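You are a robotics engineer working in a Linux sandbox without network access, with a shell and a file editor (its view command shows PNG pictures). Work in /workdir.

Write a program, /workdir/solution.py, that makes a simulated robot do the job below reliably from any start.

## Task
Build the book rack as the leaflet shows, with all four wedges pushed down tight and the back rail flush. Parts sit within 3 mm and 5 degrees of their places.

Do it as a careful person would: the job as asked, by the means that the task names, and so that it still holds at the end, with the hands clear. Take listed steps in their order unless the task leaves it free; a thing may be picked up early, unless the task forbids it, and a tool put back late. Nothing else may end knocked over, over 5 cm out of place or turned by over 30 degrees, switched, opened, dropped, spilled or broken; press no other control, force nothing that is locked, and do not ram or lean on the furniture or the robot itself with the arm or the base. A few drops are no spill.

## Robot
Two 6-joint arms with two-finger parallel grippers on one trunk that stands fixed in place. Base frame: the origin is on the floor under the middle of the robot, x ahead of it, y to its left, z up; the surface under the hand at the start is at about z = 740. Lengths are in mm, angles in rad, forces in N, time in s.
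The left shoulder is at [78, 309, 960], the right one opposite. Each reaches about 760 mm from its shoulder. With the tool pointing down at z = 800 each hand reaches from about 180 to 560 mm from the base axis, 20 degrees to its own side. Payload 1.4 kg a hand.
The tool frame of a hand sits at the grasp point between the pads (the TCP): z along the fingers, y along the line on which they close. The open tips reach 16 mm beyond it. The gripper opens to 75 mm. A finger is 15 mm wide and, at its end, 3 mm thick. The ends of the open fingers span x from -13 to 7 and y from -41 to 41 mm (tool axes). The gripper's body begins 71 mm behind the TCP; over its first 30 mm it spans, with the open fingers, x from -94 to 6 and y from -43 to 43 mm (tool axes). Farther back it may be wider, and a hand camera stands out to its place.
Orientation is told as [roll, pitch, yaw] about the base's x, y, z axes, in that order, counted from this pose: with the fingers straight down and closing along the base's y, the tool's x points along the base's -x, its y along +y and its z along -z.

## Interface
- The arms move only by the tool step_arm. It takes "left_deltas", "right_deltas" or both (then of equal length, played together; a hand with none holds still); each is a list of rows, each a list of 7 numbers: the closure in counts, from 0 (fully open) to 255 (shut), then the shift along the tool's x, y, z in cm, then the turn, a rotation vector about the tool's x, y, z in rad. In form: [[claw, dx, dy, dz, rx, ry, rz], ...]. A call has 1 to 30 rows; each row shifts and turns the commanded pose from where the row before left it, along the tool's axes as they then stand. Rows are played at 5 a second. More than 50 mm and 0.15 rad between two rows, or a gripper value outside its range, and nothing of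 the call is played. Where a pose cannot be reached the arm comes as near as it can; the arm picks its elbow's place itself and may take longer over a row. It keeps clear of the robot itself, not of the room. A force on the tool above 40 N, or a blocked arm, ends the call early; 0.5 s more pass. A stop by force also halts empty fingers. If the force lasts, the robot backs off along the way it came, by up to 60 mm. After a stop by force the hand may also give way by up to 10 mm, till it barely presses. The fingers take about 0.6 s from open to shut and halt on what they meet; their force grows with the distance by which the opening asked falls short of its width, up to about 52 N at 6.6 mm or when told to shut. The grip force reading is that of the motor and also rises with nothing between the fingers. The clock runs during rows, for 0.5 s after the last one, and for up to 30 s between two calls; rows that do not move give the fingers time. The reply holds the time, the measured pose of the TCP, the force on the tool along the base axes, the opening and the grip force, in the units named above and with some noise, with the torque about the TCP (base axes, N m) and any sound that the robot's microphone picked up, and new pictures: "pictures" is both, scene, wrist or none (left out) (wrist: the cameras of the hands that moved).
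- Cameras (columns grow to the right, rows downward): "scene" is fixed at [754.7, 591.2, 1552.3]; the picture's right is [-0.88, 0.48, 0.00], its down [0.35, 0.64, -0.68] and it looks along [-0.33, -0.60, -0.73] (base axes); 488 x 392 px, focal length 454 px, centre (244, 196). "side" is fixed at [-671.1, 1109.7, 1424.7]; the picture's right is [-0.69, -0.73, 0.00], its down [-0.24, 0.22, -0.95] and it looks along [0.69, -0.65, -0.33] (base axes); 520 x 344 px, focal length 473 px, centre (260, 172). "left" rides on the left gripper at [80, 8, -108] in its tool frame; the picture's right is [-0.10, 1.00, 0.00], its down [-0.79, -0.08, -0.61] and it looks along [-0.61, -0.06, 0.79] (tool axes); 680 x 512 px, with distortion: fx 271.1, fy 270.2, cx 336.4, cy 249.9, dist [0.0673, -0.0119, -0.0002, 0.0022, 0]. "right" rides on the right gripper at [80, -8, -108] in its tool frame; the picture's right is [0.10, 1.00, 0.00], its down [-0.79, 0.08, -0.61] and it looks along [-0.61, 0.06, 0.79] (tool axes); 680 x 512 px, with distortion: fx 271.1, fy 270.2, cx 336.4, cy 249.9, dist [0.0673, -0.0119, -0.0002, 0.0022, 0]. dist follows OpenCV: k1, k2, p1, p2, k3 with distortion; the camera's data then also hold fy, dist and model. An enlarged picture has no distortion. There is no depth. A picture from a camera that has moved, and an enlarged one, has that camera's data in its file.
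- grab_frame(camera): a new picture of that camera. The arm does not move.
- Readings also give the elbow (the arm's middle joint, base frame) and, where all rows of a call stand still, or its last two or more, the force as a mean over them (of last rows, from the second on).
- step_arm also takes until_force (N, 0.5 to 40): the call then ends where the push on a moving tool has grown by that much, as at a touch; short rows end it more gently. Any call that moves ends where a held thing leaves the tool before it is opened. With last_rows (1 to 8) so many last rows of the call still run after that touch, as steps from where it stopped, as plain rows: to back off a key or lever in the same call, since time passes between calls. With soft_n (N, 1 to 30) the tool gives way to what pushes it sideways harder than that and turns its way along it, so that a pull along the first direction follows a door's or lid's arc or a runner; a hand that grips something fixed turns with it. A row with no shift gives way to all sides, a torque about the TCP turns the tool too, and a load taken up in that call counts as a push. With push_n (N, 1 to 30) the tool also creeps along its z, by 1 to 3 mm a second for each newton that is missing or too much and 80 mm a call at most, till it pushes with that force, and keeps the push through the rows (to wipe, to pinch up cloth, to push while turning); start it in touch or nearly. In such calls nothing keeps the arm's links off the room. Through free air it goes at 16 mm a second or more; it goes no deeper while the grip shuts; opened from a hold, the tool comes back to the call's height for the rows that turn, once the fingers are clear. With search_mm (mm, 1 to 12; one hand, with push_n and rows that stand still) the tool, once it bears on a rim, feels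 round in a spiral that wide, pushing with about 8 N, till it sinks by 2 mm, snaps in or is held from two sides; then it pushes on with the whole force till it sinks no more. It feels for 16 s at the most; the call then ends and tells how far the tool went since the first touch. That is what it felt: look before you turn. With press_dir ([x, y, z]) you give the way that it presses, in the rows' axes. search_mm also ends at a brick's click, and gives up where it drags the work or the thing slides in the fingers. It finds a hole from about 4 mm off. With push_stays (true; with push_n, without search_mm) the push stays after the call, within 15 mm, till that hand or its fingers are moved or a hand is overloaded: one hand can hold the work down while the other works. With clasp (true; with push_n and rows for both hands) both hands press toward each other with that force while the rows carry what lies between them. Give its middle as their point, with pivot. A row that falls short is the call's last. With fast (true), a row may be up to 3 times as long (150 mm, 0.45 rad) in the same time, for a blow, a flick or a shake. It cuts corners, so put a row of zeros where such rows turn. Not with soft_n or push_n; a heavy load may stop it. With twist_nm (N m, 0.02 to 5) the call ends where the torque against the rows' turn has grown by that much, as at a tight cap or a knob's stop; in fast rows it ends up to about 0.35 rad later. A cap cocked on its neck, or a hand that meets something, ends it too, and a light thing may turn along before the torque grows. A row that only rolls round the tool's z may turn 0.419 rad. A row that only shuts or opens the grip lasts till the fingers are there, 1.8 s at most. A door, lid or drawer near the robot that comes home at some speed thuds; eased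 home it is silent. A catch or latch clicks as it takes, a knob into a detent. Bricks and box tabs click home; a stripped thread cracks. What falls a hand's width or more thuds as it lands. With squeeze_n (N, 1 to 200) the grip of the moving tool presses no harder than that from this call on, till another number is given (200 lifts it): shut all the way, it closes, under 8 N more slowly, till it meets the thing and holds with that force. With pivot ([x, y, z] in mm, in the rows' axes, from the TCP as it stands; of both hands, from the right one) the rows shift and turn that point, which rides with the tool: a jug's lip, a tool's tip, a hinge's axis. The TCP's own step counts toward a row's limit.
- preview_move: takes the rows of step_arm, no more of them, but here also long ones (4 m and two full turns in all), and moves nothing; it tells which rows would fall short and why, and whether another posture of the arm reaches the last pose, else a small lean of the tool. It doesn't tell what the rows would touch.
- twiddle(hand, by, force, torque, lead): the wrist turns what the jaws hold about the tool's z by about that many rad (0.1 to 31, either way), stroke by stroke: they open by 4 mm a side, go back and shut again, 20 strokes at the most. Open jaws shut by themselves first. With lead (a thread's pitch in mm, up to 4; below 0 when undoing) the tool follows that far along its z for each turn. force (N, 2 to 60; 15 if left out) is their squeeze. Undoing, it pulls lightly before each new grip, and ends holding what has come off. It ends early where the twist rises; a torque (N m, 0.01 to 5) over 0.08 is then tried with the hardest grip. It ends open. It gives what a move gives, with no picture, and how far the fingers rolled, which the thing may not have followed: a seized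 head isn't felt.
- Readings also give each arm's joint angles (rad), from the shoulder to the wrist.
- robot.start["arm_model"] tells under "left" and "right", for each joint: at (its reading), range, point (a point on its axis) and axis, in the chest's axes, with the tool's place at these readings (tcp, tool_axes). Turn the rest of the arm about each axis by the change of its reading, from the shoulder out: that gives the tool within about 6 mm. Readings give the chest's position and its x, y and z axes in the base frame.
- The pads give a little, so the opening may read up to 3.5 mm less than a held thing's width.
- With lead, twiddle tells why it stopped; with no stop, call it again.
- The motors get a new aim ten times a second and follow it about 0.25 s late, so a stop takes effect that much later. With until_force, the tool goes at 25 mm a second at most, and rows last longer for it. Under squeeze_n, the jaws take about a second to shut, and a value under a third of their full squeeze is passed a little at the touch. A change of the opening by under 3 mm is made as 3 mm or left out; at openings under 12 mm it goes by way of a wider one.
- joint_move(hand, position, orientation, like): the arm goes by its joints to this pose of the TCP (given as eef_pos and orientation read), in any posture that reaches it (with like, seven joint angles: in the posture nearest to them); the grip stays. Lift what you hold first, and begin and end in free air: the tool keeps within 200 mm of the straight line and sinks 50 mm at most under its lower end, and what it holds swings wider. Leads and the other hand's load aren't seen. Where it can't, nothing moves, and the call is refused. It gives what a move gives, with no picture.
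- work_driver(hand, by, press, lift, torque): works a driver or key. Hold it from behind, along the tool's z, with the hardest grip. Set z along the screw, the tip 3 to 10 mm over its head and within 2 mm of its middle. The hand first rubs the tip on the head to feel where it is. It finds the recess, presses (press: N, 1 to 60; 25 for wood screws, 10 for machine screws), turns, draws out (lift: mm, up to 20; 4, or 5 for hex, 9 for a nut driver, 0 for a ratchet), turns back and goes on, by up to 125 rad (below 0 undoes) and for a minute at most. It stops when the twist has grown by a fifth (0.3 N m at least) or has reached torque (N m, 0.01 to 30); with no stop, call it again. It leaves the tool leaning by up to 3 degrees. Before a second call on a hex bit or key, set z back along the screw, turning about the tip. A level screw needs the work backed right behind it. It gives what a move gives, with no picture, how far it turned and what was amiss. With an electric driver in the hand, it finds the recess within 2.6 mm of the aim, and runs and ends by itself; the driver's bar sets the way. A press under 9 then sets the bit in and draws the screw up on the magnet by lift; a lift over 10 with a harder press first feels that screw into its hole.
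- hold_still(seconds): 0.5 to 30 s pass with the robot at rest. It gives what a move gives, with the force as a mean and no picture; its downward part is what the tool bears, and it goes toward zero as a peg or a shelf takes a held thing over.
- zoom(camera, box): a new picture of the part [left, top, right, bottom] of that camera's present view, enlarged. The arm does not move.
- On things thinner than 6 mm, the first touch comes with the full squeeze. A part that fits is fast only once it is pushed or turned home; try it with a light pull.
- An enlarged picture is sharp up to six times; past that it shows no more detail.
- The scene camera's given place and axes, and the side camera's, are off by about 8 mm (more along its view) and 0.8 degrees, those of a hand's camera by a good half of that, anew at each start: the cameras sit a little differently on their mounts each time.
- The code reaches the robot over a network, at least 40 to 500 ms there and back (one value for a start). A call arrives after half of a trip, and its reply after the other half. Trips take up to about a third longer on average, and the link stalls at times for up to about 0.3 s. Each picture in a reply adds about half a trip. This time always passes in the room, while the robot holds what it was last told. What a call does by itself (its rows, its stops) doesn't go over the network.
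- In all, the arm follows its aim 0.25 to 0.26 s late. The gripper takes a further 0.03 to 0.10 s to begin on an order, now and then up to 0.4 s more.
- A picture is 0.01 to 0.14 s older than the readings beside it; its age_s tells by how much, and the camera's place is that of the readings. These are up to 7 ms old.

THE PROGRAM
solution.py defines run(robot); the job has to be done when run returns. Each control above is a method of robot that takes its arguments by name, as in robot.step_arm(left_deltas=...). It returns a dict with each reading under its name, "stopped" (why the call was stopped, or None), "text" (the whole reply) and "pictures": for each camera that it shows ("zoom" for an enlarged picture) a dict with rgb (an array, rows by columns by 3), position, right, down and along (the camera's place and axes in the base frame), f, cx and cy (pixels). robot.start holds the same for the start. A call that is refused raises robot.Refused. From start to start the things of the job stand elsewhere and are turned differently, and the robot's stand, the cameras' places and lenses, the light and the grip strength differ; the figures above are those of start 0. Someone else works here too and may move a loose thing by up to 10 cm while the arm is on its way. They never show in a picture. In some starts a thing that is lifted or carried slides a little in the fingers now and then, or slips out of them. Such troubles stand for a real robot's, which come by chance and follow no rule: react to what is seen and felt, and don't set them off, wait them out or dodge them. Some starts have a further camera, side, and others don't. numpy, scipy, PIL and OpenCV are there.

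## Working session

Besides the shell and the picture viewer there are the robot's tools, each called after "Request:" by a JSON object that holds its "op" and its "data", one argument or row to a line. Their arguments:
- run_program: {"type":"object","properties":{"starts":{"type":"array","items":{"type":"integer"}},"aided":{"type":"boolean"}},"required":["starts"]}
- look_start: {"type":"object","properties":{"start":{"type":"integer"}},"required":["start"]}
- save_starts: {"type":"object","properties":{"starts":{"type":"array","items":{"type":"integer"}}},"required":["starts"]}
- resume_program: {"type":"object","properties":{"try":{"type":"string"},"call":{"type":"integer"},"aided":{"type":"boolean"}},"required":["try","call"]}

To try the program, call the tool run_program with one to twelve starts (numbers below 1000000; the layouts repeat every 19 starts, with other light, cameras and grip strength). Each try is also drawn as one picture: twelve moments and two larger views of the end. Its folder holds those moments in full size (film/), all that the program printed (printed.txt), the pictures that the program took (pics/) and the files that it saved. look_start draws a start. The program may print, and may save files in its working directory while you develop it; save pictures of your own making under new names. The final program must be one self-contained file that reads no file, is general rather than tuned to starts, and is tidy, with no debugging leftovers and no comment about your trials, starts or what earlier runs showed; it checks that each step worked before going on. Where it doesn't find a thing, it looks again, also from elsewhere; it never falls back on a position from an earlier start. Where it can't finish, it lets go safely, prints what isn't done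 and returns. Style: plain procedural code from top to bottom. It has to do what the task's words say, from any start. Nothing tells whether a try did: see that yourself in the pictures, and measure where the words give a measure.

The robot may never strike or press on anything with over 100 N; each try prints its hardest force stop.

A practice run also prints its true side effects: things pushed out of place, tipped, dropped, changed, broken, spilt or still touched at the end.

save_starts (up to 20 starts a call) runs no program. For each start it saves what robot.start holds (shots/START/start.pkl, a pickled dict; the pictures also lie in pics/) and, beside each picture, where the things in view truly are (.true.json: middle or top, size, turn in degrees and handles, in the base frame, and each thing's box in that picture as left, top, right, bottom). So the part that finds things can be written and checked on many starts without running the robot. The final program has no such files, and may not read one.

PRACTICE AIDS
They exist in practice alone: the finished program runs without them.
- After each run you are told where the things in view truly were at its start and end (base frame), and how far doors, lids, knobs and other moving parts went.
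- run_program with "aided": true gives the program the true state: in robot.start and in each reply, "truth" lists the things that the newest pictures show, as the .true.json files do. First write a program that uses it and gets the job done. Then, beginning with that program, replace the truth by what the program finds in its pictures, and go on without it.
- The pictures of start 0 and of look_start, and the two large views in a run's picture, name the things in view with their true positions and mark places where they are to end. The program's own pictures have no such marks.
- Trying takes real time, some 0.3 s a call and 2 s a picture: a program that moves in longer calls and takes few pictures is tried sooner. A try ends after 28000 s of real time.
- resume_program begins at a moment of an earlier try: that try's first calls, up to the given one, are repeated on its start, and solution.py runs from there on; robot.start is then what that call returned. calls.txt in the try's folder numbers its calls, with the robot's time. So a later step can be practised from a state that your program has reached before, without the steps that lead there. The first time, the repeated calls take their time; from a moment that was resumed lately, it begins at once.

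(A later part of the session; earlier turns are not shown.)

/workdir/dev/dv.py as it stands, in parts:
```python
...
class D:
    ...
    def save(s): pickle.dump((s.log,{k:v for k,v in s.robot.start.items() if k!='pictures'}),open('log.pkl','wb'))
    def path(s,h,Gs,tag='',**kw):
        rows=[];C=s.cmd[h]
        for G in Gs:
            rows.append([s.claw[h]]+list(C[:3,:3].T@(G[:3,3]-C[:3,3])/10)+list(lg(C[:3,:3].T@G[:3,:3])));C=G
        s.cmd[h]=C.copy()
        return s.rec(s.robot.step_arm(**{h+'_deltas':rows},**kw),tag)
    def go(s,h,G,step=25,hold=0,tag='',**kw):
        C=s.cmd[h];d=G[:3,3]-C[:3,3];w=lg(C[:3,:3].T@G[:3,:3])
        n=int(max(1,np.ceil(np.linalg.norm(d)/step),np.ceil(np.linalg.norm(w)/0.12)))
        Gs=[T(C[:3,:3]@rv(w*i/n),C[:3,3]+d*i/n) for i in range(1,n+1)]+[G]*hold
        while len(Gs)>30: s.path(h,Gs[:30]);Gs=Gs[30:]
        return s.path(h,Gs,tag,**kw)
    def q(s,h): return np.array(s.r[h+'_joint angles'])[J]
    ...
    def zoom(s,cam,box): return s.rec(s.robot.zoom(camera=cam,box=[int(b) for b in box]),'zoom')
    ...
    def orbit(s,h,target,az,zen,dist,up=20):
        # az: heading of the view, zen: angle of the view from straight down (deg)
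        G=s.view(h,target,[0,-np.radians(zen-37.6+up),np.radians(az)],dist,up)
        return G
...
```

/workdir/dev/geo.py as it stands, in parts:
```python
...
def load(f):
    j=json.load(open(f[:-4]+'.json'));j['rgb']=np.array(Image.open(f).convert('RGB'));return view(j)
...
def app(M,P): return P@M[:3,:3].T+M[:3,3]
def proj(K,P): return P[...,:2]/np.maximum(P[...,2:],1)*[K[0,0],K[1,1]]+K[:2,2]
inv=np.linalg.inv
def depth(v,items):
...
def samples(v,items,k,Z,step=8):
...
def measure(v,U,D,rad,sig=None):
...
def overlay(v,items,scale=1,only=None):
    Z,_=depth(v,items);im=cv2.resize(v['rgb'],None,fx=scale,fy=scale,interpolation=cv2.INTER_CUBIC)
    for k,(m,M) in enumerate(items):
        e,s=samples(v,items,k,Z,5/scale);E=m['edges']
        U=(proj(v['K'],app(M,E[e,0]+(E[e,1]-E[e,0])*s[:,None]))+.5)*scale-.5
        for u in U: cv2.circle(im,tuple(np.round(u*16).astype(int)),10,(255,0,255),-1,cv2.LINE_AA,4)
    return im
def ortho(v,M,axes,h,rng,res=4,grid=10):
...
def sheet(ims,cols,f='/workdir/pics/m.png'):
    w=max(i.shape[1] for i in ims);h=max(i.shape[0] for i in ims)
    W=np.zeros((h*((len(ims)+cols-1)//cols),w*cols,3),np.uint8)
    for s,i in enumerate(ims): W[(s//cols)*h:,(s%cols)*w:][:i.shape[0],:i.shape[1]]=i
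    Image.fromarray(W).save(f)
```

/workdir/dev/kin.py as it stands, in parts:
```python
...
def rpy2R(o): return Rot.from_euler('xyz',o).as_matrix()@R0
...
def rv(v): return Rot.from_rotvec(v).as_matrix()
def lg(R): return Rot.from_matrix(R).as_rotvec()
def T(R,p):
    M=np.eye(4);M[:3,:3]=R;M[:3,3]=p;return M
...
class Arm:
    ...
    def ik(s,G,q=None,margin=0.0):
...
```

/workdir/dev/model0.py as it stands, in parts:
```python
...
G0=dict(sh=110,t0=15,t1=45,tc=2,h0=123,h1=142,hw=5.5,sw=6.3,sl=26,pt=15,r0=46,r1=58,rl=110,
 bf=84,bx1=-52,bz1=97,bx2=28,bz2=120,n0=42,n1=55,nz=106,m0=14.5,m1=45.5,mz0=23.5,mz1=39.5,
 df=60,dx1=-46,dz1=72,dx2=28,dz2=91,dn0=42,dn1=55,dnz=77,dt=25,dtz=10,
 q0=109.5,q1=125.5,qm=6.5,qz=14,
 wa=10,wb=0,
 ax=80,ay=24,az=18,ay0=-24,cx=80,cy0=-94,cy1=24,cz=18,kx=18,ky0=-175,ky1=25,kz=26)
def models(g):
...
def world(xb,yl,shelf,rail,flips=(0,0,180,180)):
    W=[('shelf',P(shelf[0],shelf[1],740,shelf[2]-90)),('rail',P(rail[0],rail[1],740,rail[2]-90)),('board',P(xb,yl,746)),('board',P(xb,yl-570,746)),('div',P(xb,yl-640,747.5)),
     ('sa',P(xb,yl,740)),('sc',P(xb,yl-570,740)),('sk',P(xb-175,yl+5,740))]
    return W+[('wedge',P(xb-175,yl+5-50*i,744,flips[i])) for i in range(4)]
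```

View /workdir/pics/m.png

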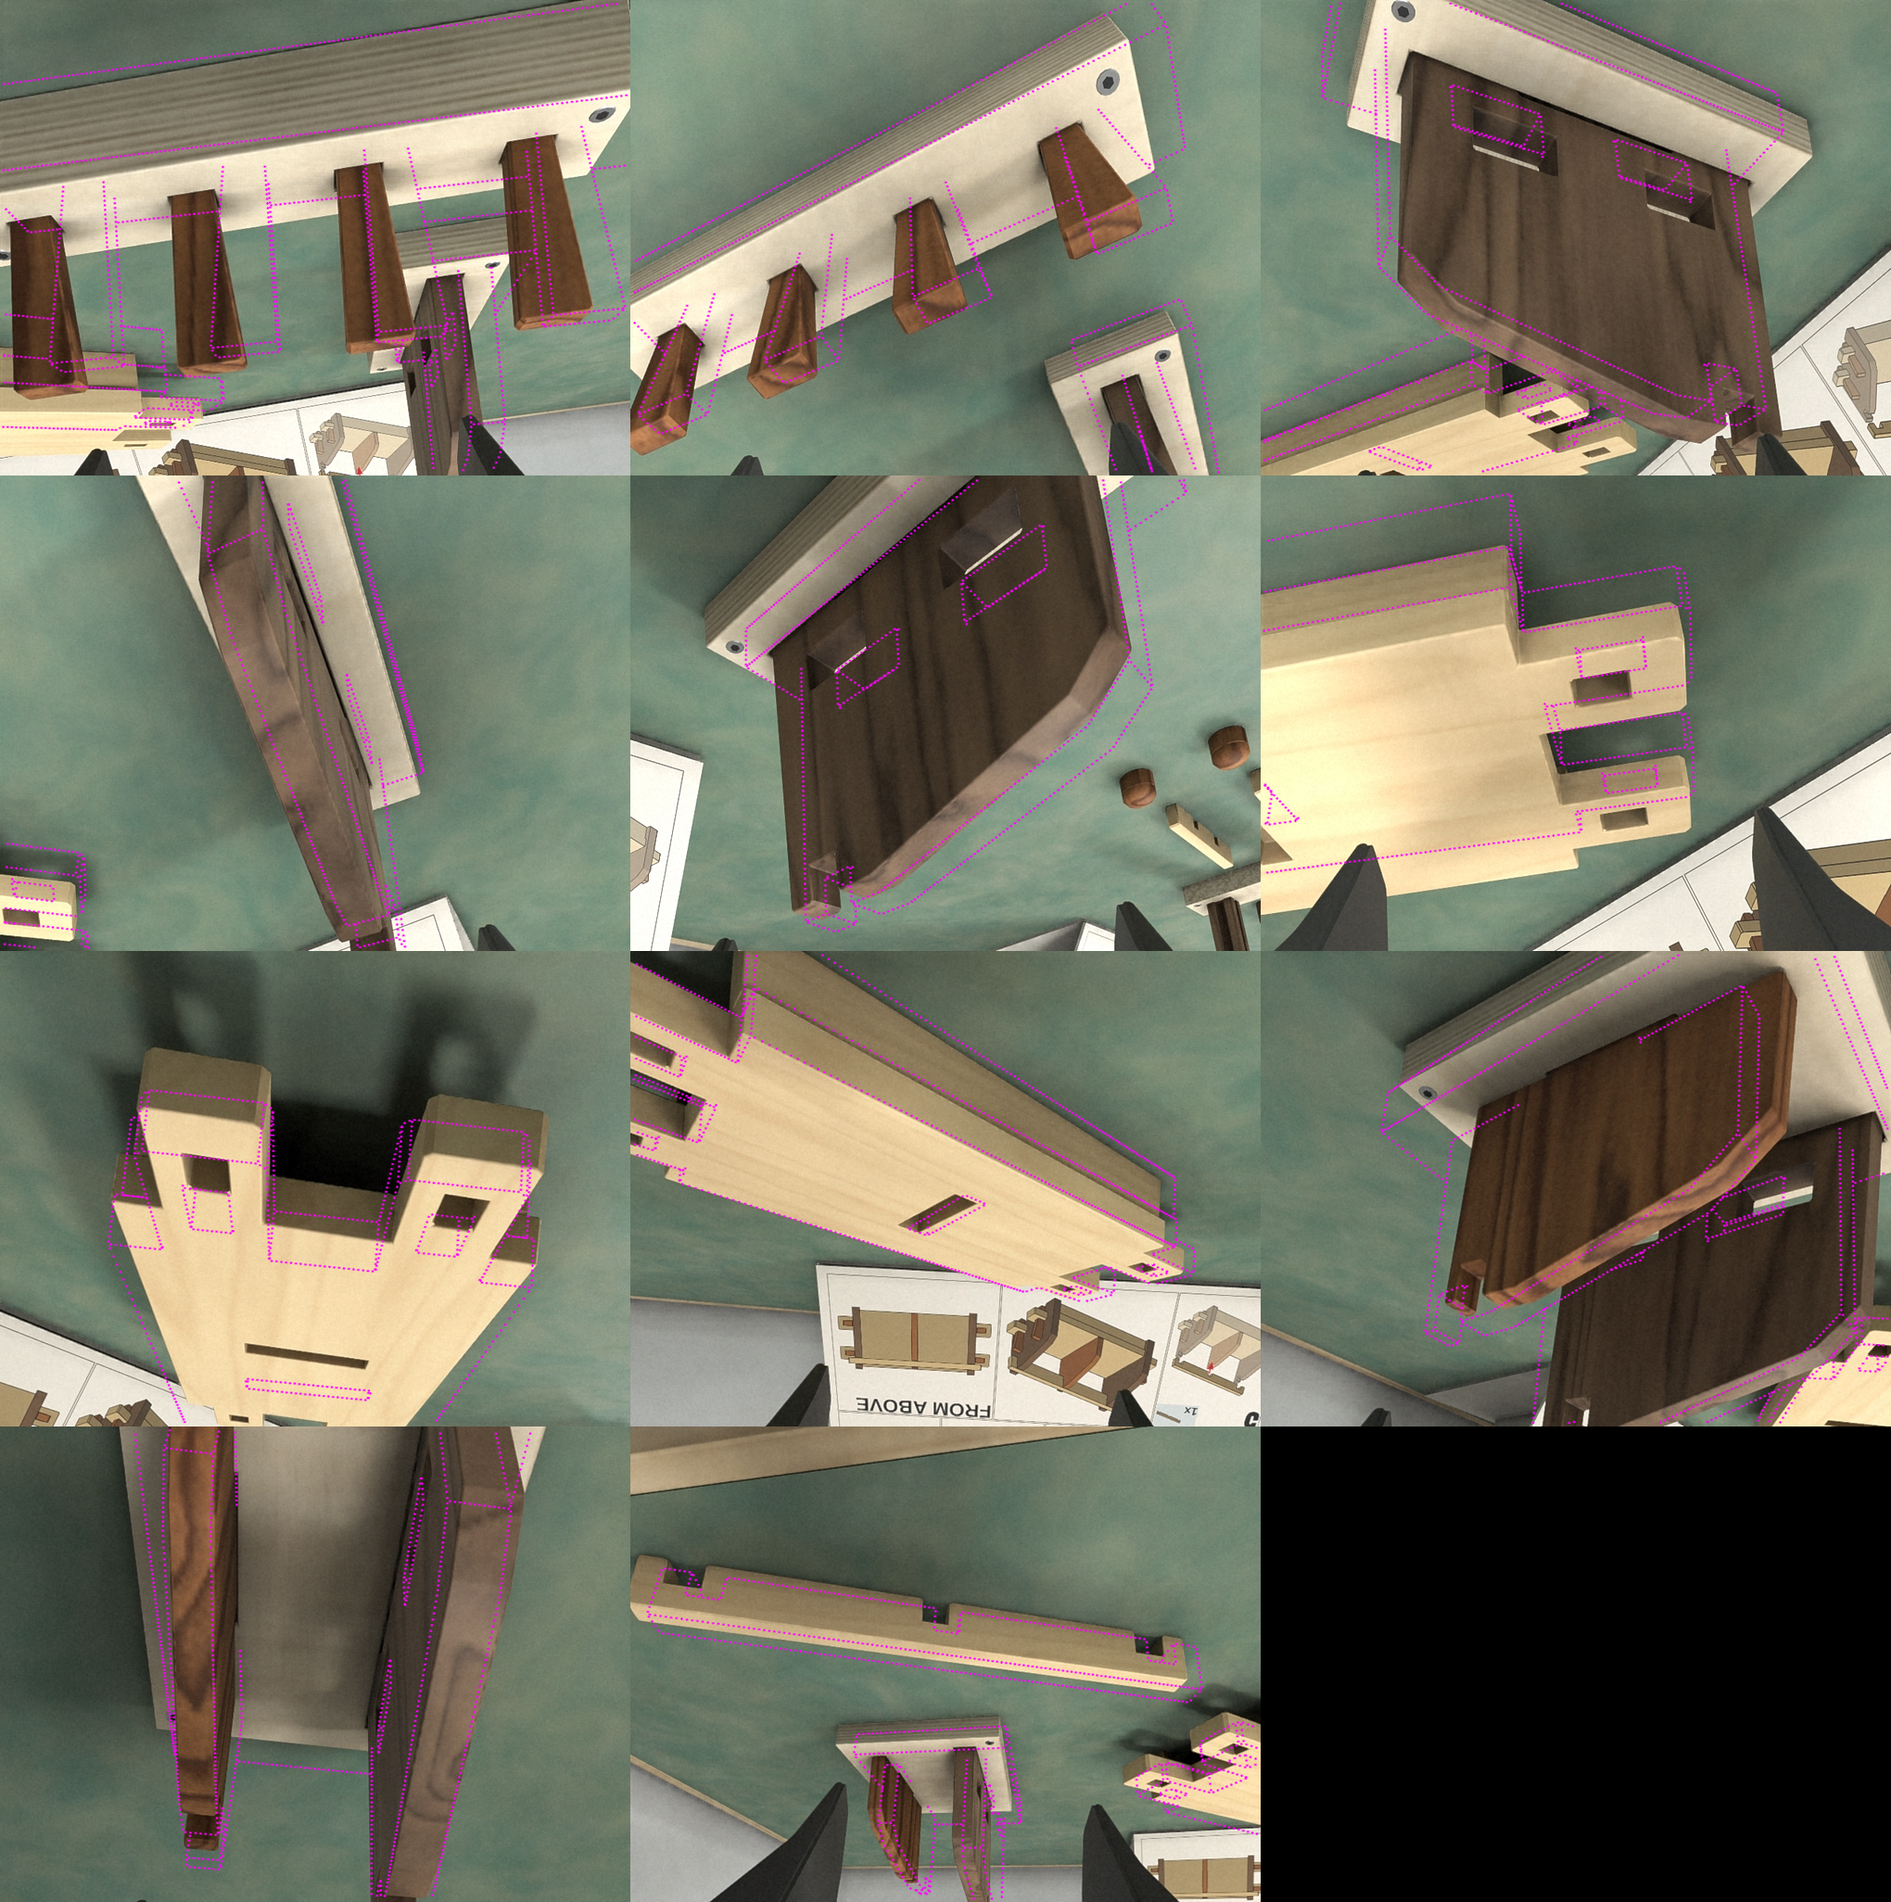

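```bash
cd /workdir/dev; cat > bundle.py <<'EOF'
from model0 import *
import glob,pickle,sys
def tw(x): return T(rv(x[3:]),x[:3])
def coarse(v,items,R=60):
    Z,_=depth(v,items);Us=[];Ns=[]
    for k,(m,M) in enumerate(items):
        e,s=samples(v,items,k,Z,6);E=m['edges']
        U=proj(v['K'],app(M,E[e,0]+(E[e,1]-E[e,0])*s[:,None]));D=proj(v['K'],app(M,E[e,1]))-proj(v['K'],app(M,E[e,0]))
        D/=np.linalg.norm(D,axis=1)[:,None];Us.append(U);Ns.append(np.c_[-D[:,1],D[:,0]])
    U=np.vstack(Us);N=np.vstack(Ns)
    L=cv2.GaussianBlur(v['log'],(0,0),3);gx=cv2.Sobel(L,-1,1,0);gy=cv2.Sobel(L,-1,0,1);H,W=Z.shape
    best=(-1,)
    for dx in range(-R,R+1,3):
        for dy in range(-R,R+1,3):
            x=np.clip(U[:,0]+dx,0,W-1).astype(int);y=np.clip(U[:,1]+dy,0,H-1).astype(int)
            s=np.minimum(np.linalg.norm(gx[y,x]*N[:,:1]+gy[y,x]*N[:,1:],axis=1),.6).sum()
            if s>best[0]:best=(s,dx,dy)
    return np.array(best[1:])/v['K'][0,0],np.median(1/Z[Z>0])
def bundle(views,W,g,models,free,osig,rads,gs=3):
    g=dict(g);g0=dict(g);W=[list(w) for w in W];W0=[w[1].copy() for w in W]
    ng=len(free);no=len(W);n=ng+6*no+6*len(views)
    for rad in rads:
        Ms=models(g);dM=[]
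        for f in free:
            m2=models(dict(g,**{f:g[f]+.01}));dM.append({k:(m2[k]['edges'][:,:2]-Ms[k]['edges'][:,:2])/.01 for k in Ms})
        Hs=np.zeros((n,n));b=np.zeros(n);res=[]
        for iv,v in enumerate(views):
            Ci=inv(v['C']);items=[(Ms[nm],Ci@M) for nm,M in W];Z,_=depth(v,items);rr=[]
            for k,(m,M) in enumerate(items):
                if 'use' in v and k not in v['use']: continue
                e,s=samples(v,items,k,Z,6)
                if len(e)==0:continue
                E=m['edges'];Pl=E[e,0]+(E[e,1]-E[e,0])*s[:,None];Pc=app(M,Pl);U=proj(v['K'],Pc)
                D=proj(v['K'],app(M,E[e,1]))-proj(v['K'],app(M,E[e,0]));D/=np.linalg.norm(D,axis=1)[:,None]
                Q,N,st=measure(v,U,D,rad);r=np.sum((Q-U)*N,1)
                w=np.clip(st/.12,0,1)/(1+(r/(rad/4))**2)**2*.3
                f=v['K'][0,0];a=np.c_[N*f,-np.sum(N*Pc[:,:2],1)*f/Pc[:,2]]/Pc[:,2:];al=a@M[:3,:3]
                Jm=np.zeros((len(e),n))
                for i in range(ng):
                    d=dM[i][W[k][0]];Jm[:,i]=np.sum(al*(d[e,0]+(d[e,1]-d[e,0])*s[:,None]),1)
                Jm[:,ng+6*k:][:,:6]=np.c_[al,np.cross(Pl,al)]
                Jm[:,ng+6*no+6*iv:][:,:6]=-np.c_[a,np.cross(Pc,a)]
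                Hs+=Jm.T@(Jm*w[:,None]);b+=Jm.T@(w*r);rr+=list(r[st>.05])
            res.append(np.median(np.abs(rr)))
        for i,f in enumerate(free): Hs[i,i]+=1/gs**2;b[i]+=(g0[f]-g[f])/gs**2
        for k in range(no):
            s=1/np.array(osig[W[k][0]])**2;X=inv(W[k][1])@W0[k];i=np.arange(6)+ng+6*k
            Hs[i,i]+=s;b[i]+=s*np.r_[X[:3,3],lg(X[:3,:3])]
        for iv,v in enumerate(views):
            s=1/np.array([10,10,10,.05,.05,.05])**2;X=inv(v['C'])@v['T'];i=np.arange(6)+ng+6*no+6*iv
            Hs[i,i]+=s;b[i]+=s*np.r_[X[:3,3],lg(X[:3,:3])]
        x=np.linalg.solve(Hs,b)
        for i,f in enumerate(free): g[f]+=x[i]
        for k in range(no): W[k][1]=W[k][1]@tw(x[ng+6*k:][:6])
        for iv,v in enumerate(views): v['C']=v['C']@tw(x[ng+6*no+6*iv:][:6])
    sd=np.sqrt(np.diag(inv(Hs)))
    print('res',np.round(res,2))
    print(' '.join('%s=%.2f(%.2f)'%(f,g[f],sd[i]) for i,f in enumerate(free)))
    return g,W
fx=[.01,.01,.01,1e-4,1e-4,1e-4]
OS=dict(shelf=[1,1,.01,1e-4,1e-4,.02],rail=[1,1,.01,1e-4,1e-4,.02],board=[.3,.3,.1,.01,.001,.003],div=[.3,.3,.3,.01,.001,.003],wedge=[.5,.5,.1,.01,.01,.02],sa=fx,sc=fx,sk=fx)
if __name__=='__main__':
    np.set_printoptions(precision=2,suppress=True,linewidth=150)
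    G0.update(ax=80,t0=16,t1=46,h0=123,h1=139)
    Ms=models(G0);W=world(565,255,(577,-40,57),(377,-312,-108),(0,0,0,0))
    views=[load(f) for f in sorted(glob.glob('../runs/005_start0/pics/*zoom.png'))[:11]]
    for v in views:
        d,z=coarse(v,[(Ms[n],inv(v['T'])@M) for n,M in W])
        v['C']=v['T']@T(rv([d[1]*.6,-d[0]*.6,0]),[-d[0]*z*.4,-d[1]*z*.4,0])
    g,W=bundle(views,W,G0,models,[],OS,[20,20,16,16,12,12])
    g,W=bundle(views,W,g,models,list(G0),OS,[20,20,20,16,16,16,12,12,12,8,8,8,6,6,4,4,4])
    for n,M in W: print(n,M[:3,3],np.degrees(lg(M[:3,:3])))
    for v in views:
        X=inv(v['T'])@v['C'];print(X[:3,3],np.degrees(lg(X[:3,:3])))
    pickle.dump((g,W,[v['C'] for v in views]),open('b1.pkl','wb'))
    Ms=models(g)
    sheet([overlay(v,[(Ms[n],inv(v['C'])@M) for n,M in W]) for v in [views[i] for i in (0,2,4,5,6,7,8,9,10)]],3)
EOF
time python3 bundle.py
```

```text
res [2.61 2.07 1.32 1.2  2.28 1.43 1.41 0.92 1.44 0.89 0.78]

res [0.38 0.31 0.21 0.6  0.3  0.25 0.28 0.22 0.28 0.27 0.23]
sh=109.93(0.10) t0=17.98(0.05) t1=46.00(0.06) tc=0.16(0.09) h0=122.71(0.15) h1=139.24(0.16) hw=5.37(0.08) sw=6.30(0.20) sl=25.37(0.26) pt=13.89(0.05) r0=43.32(0.56) r1=55.29(0.11) rl=110.34(0.15) bf=83.64(0.22) bx1=-51.80(0.36) bz1=96.91(0.21) bx2=27.37(0.50) bz2=120.00(3.00) n0=41.53(0.21) n1=56.23(0.21) nz=105.67(0.20) m0=17.29(0.11) m1=47.18(0.14) mz0=22.83(0.14) mz1=39.73(0.15) df=55.73(0.42) dx1=-44.57(0.91) dz1=68.85(0.46) dx2=27.20(0.93) dz2=91.00(3.00) dn0=41.64(0.30) dn1=56.54(0.31) dnz=76.94(0.31) dt=26.03(0.60) dtz=10.92(0.26) q0=110.92(0.48) q1=127.83(0.47) qm=6.77(0.32) qz=14.66(0.28) wa=9.03(0.13) wb=1.94(0.22) ax=80.17(0.12) ay=26.12(0.24) az=17.31(0.09) ay0=-29.74(0.24) cx=80.06(0.16) cy0=-92.31(0.27) cy1=27.22(0.28) cz=17.28(0.21) kx=20.13(0.06) ky0=-177.63(0.96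) ky1=23.63(0.27) kz=27.08(0.07)
shelf [576.48 -40.33 740.  ] [ -0.    -0.   -32.94]
rail [ 377.03 -313.56  740.  ] [ -0.     0.   162.02]
board [564.95 253.58 746.33] [ 0.37 -0.05 -0.01]
board [ 565.34 -315.97  746.  ] [ 0.18  0.08 -0.14]
div [ 565.43 -386.61  746.95] [ 0.23 -0.06 -0.07]
sa [565. 255. 740.] [-0.  0.  0.]
sc [ 565. -315.  740.] [-0.  0.  0.]
sk [390. 260. 740.] [-0. -0.  0.]
wedge [389.71 261.35 743.98] [1.18 0.57 5.72]
wedge [390.28 210.97 744.01] [ 1.41 -0.16  0.95]
wedge [390.41 160.18 743.89] [ 0.9  -0.02 -3.19]
wedge [390.53 109.48 744.04] [ 1.32 -0.28 -3.24]
[ 2.93 -0.41  3.  ] [1.31 0.6  2.8 ]
[1.25 6.53 1.8 ] [2.78 0.61 1.65]
[-1.99  5.3   6.9 ] [ 2.94 -0.62 -1.6 ]
[-4.41 -2.32 -6.52] [-0.19  0.99  1.16]
[-2.5  -0.3   0.81] [-1.37  0.74  3.33]
[-2.06  2.9   3.01] [3.53 0.36 1.03]
[-2.   -1.52 -1.6 ] [-2.58  0.99 -2.28]
[-3.67 -2.31 -1.31] [-0.63  1.66  0.16]
[-6.62 -6.61 -6.22] [-3.19  0.2  -2.51]
[-9.95 -5.28 -1.75] [-2.55  1.82  0.3 ]
[-5.01  0.27 -2.75] [-1.26  1.99  0.62]
real	0m21.059s
user	0m30.956s
sys	0m0.615s
```

View /workdir/pics/m.png

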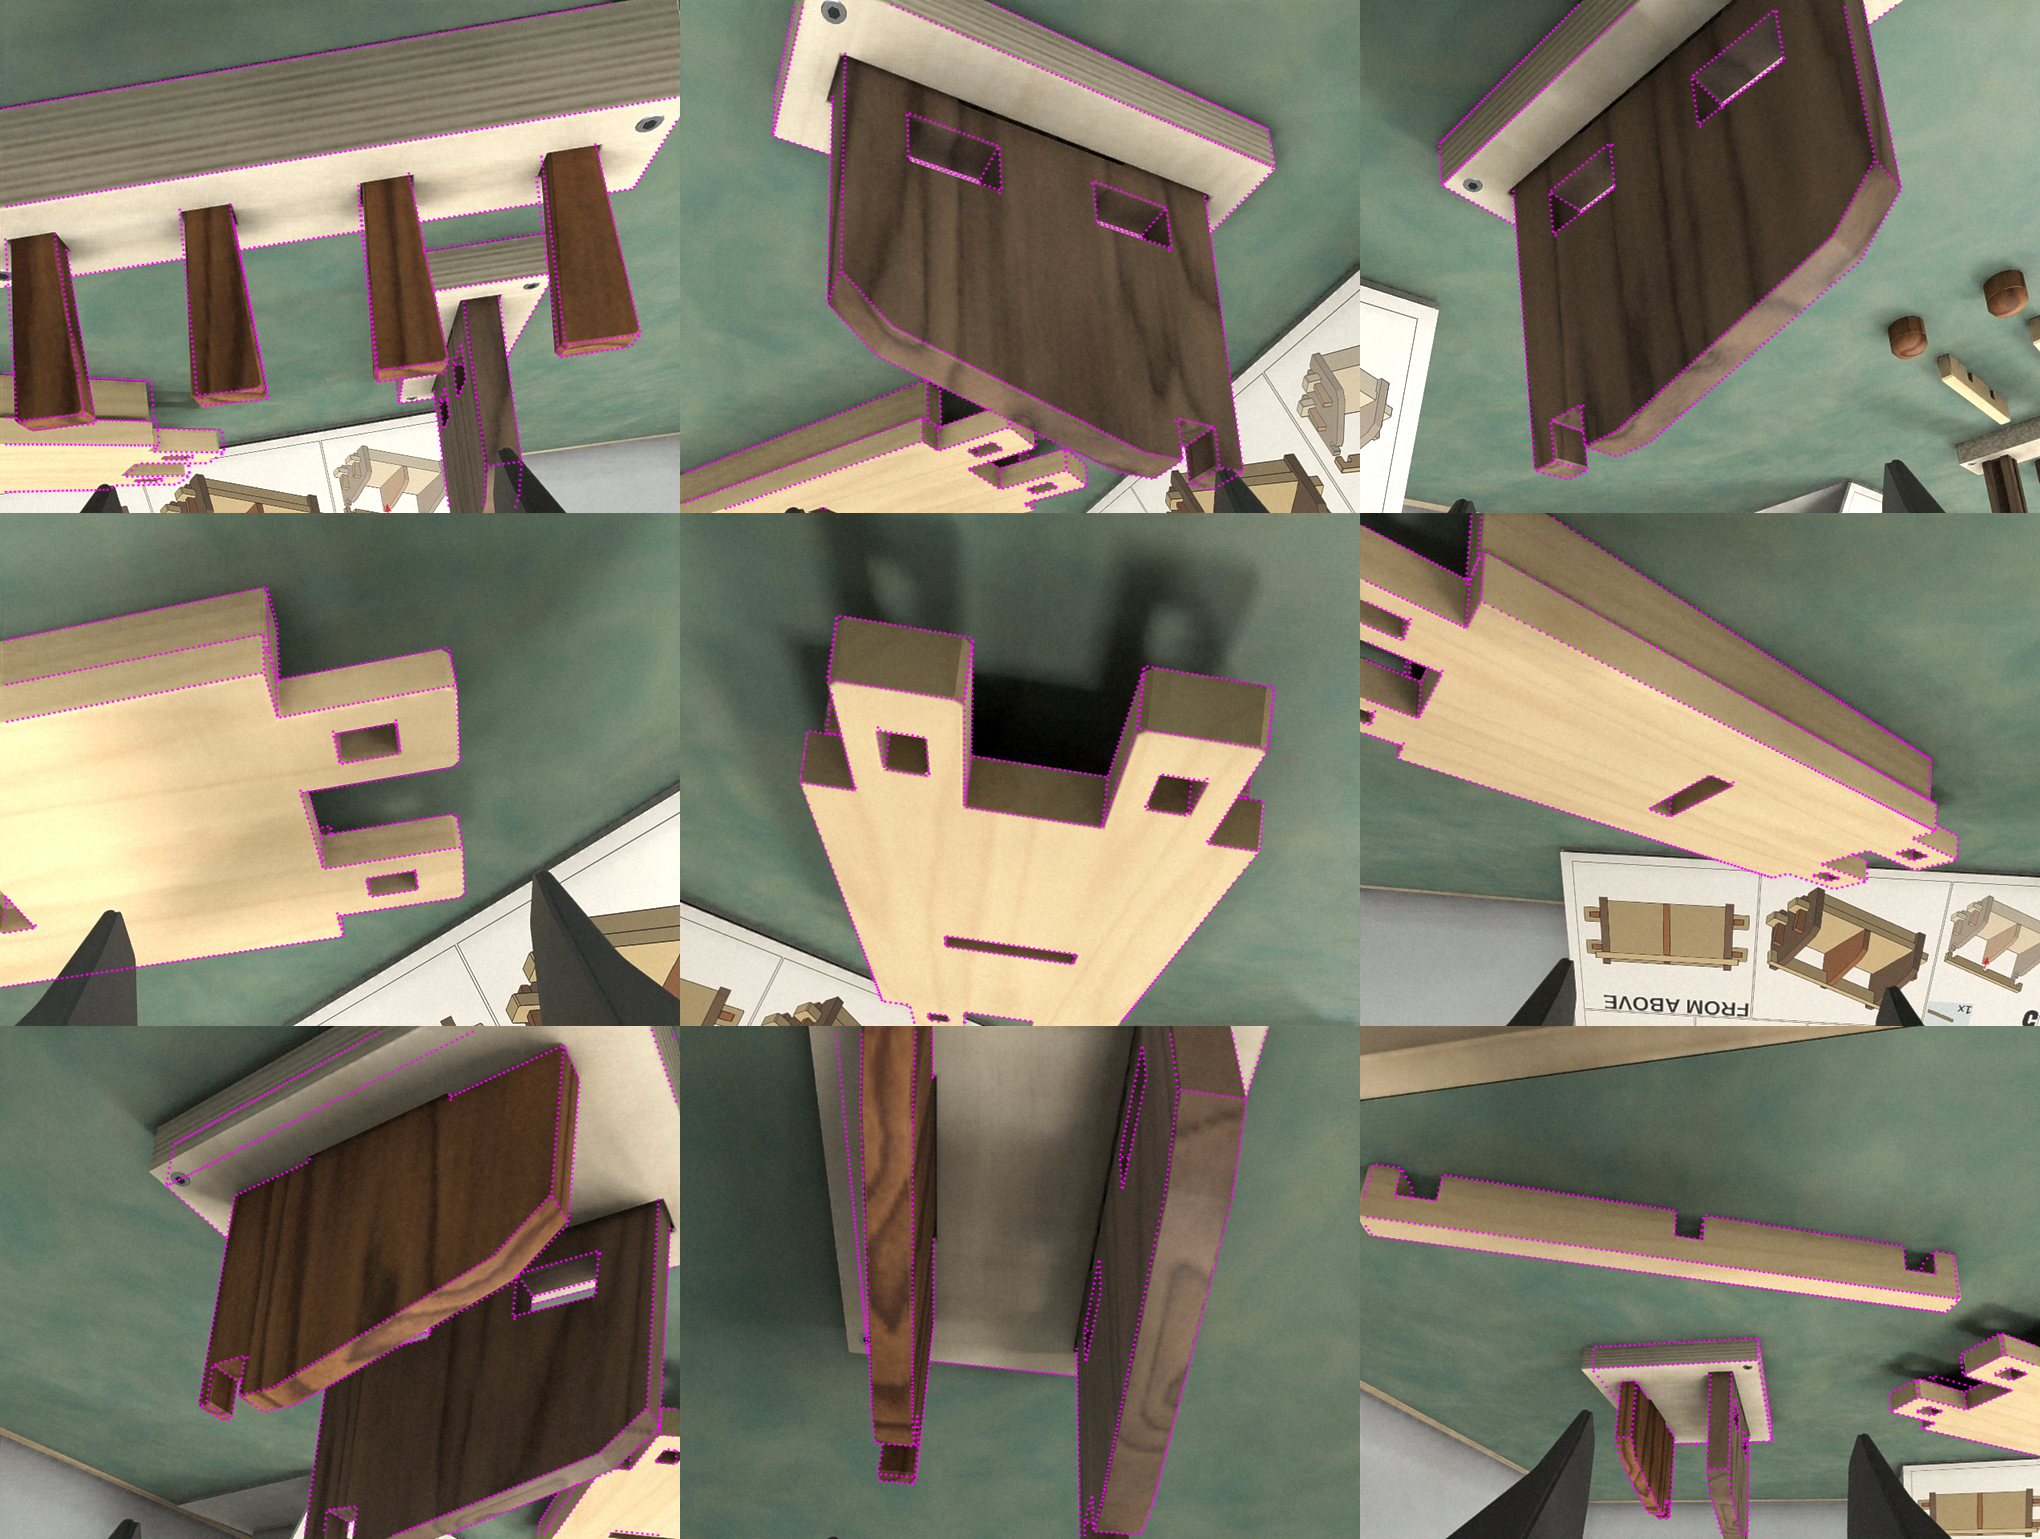

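```bash
cd /workdir/dev; cat > t2.py <<'EOF'
from bundle import *
g,W,Cs=pickle.load(open('b1.pkl','rb'))
fs=sorted(glob.glob('../runs/005_start0/pics/*zoom.png'))
ims=[]
def o(iv,M,axes,h,rng,res,grid=10): ims.append(ortho(load(fs[iv]),inv(Cs[iv])@M,axes,h,rng,res,grid))
o(0,P(390,210,744),(1,2,0),-5,(-15,15,15,85),8,5)
o(0,P(390,160,744),(1,2,0),-5,(-15,15,15,85),8,5)
o(1,P(390,210,744),(1,0,2),76,(-15,15,-15,15),8,5)
o(2,W[2][1],(0,2,1),7.5,(35,70,90,125),7,5)
o(10,W[1][1],(1,2,0),6,(100,142,-5,35),6,5)
o(10,W[1][1],(1,2,0),6,(-142,-100,-5,35),6,5)
sheet(ims,6)
EOF
python3 t2.py
```

```text
(no output)
```

View /workdir/pics/m.png

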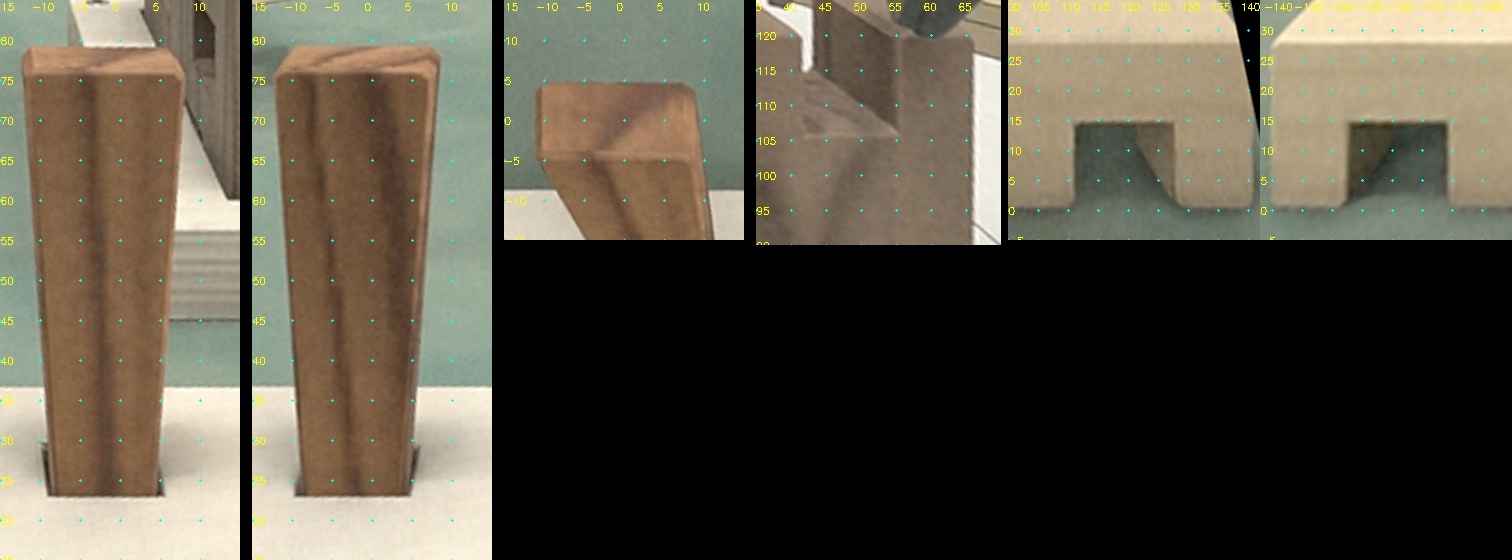

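```bash
cd /workdir; cat > solution.py <<'EOF'
import sys
sys.path.insert(0,'/workdir/dev')
from dv import *
def run(robot):
    d=D(robot)
    th=[t for t in robot.start['truth']]
    print(th[:2])
    yl=max(t['centre'][1] for t in th if 'board' in t['name']);xb=[t['centre'][0] for t in th if 'board' in t['name']][0]
    rng=np.random.default_rng(int(yl+xb))
    home={'left':T(rpy2R([0,0,0.5]),[260,480,1000]),'right':T(rpy2R([0,0,-0.5]),[260,-480,1000])}
    d.go('left',home['left']);d.go('right',home['right'])
    for h in('left','right'):
        n=0
        while n<22:
            t=[rng.uniform(xb-120,xb),rng.uniform(yl-330,yl-30) if h=='left' else rng.uniform(yl-620,yl-300),780]
            G=d.orbit(h,t,rng.uniform(-110,110),rng.uniform(5,55),rng.uniform(280,380),20)
            G=G@T(rv([rng.uniform(-.4,.4),0,0]),[0,0,0])
            if G[2,3]<915 or G[0,3]<220:continue
            if d.arm[h].ik(G,margin=0.2)[1]>1:continue
            C=d.cmd[h];ok=True;q=d.q(h)
            for s in np.linspace(0,1,8):
                M=T(C[:3,:3]@rv(s*lg(C[:3,:3].T@G[:3,:3])),C[:3,3]+s*(G[:3,3]-C[:3,3]));q,e=d.arm[h].ik(M,q,margin=0.1);ok&=e<1
            if not ok:continue
            d.go(h,G,step=30,hold=5,pictures='wrist',tag='cal');n+=1
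        d.go(h,home[h])
    d.save()
EOF
```

```text
(no output)
```

Request:
{"op": "run_program", "data": {
  "starts": [8,11],
  "aided": true
}}

```text
start 8: the program ran to its end; ended at 187 s after 48 calls; force stops 0; side effects: none; picture: runs/006_start8/film.png
truly, at the start (base frame, mm): maple shelf middle [538.0, -49.0, 759.0], turned -88.0 degrees; walnut end board middle [565.0, 255.0, 806.0], turned -90.0 degrees; walnut end board middle [565.0, -315.0, 806.0], turned -90.0 degrees; cherry wedge middle [390.0, 260.0, 782.0], turned -90.0 degrees; cherry wedge middle [390.0, 210.0, 782.0], turned -90.0 degrees; cherry wedge middle [390.0, 160.0, 782.0], turned -90.0 degrees; cherry wedge middle [390.0, 110.0, 782.0], turned -90.0 degrees; cherry divider middle [565.0, -385.0, 793.0], turned -90.0 degrees; notched back rail middle [353.0, -102.0, 754.0], turned -114.0 degrees; cherry cap middle [420.0, 490.0, 749.0], turned -90.0 degrees; cherry cap middle [475.0, 490.0, 749.0], turned -90.0 degrees; notched strip middle [420.0, 600.0, 748.0], turned -90.0 degrees; notched strip middle [475.0, 600.0, 748.0], turned -90.0 degrees; cherry cap middle [530.0, 490.0, 749.0], turned -90.0 degrees; grooved post middle [420.0, 730.0, 826.0], turned -180.0 degrees; notched strip middle [530.0, 600.0, 748.0], turned -90.0 degrees
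truly, at the end (base frame, mm): maple shelf middle [538.0, -49.0, 759.0], turned -88.0 degrees; walnut end board middle [565.0, 255.0, 806.0], turned -90.0 degrees; walnut end board middle [565.0, -315.0, 806.0], turned -90.0 degrees; cherry wedge middle [390.0, 260.0, 782.0], turned -90.0 degrees; cherry wedge middle [390.0, 210.0, 782.0], turned -90.0 degrees; cherry wedge middle [390.0, 160.0, 782.0], turned -90.0 degrees; cherry wedge middle [390.0, 110.0, 782.0], turned -90.0 degrees; cherry divider middle [565.0, -385.0, 793.0], turned -90.0 degrees; notched back rail middle [353.0, -102.0, 754.0], turned -114.0 degrees; cherry cap middle [420.0, 490.0, 749.0], turned -90.0 degrees; cherry cap middle [475.0, 490.0, 749.0], turned -90.0 degrees; grooved post middle [420.0, 730.0, 826.0], turned -180.0 degrees; cherry cap middle [530.0, 490.0, 749.0], turned -90.0 degrees; grooved post middle [485.0, 730.0, 826.0], turned 90.0 degrees; notched strip middle [530.0, 600.0, 748.0], turned -90.0 degrees; cherry cap middle [585.0, 490.0, 749.0], turned -90.0 degrees
[{'name': 'maple shelf', 'centre': [538.0, -49.0, 759.0], 'size': [310.0, 120.0, 39.0], 'yaw': -88.0, 'tilt': 0, 'foot_top_z': [740.0, 779.0]}, {'name': 'walnut end board', 'centre': [565.0, 255.0, 806.0], 'size': [15.0, 132.0, 120.0], 'yaw': -90.0, 'tilt': 0, 'foot_top_z': [746.0, 866.0]}]

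start 11: the program ran to its end; ended at 176 s after 48 calls; force stops 0; side effects: none; picture: runs/006_start11/film.png
truly, at the start (base frame, mm): maple shelf middle [508.0, 88.0, 759.0], turned -101.0 degrees; walnut end board middle [515.0, 355.0, 806.0], turned -90.0 degrees; walnut end board middle [515.0, -215.0, 806.0], turned -90.0 degrees; cherry wedge middle [340.0, 360.0, 782.0], turned -90.0 degrees; cherry wedge middle [340.0, 310.0, 782.0], turned -90.0 degrees; cherry wedge middle [340.0, 260.0, 782.0], turned -90.0 degrees; cherry wedge middle [340.0, 210.0, 782.0], turned -90.0 degrees; cherry divider middle [515.0, -285.0, 793.0], turned -90.0 degrees; notched back rail middle [364.0, 11.0, 754.0], turned 86.0 degrees; cherry cap middle [370.0, 590.0, 749.0], turned -90.0 degrees; cherry cap middle [425.0, 590.0, 749.0], turned -90.0 degrees; cherry cap middle [480.0, 590.0, 749.0], turned -90.0 degrees; cherry cap middle [535.0, 590.0, 749.0], turned -90.0 degrees
truly, at the end (base frame, mm): maple shelf middle [508.0, 88.0, 759.0], turned -101.0 degrees; walnut end board middle [515.0, 355.0, 806.0], turned -90.0 degrees; walnut end board middle [515.0, -215.0, 806.0], turned -90.0 degrees; cherry wedge middle [340.0, 360.0, 782.0], turned -90.0 degrees; cherry wedge middle [340.0, 310.0, 782.0], turned -90.0 degrees; cherry wedge middle [340.0, 260.0, 782.0], turned -90.0 degrees; cherry wedge middle [340.0, 210.0, 782.0], turned -90.0 degrees; cherry divider middle [515.0, -285.0, 793.0], turned -90.0 degrees; notched back rail middle [364.0, 11.0, 754.0], turned 86.0 degrees
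[{'name': 'maple shelf', 'centre': [508.0, 88.0, 759.0], 'size': [310.0, 120.0, 39.0], 'yaw': -101.0, 'tilt': 0, 'foot_top_z': [740.0, 779.0]}, {'name': 'walnut end board', 'centre': [515.0, 355.0, 806.0], 'size': [15.0, 132.0, 120.0], 'yaw': -90.0, 'tilt': 0, 'foot_top_z': [746.0, 866.0]}]
```

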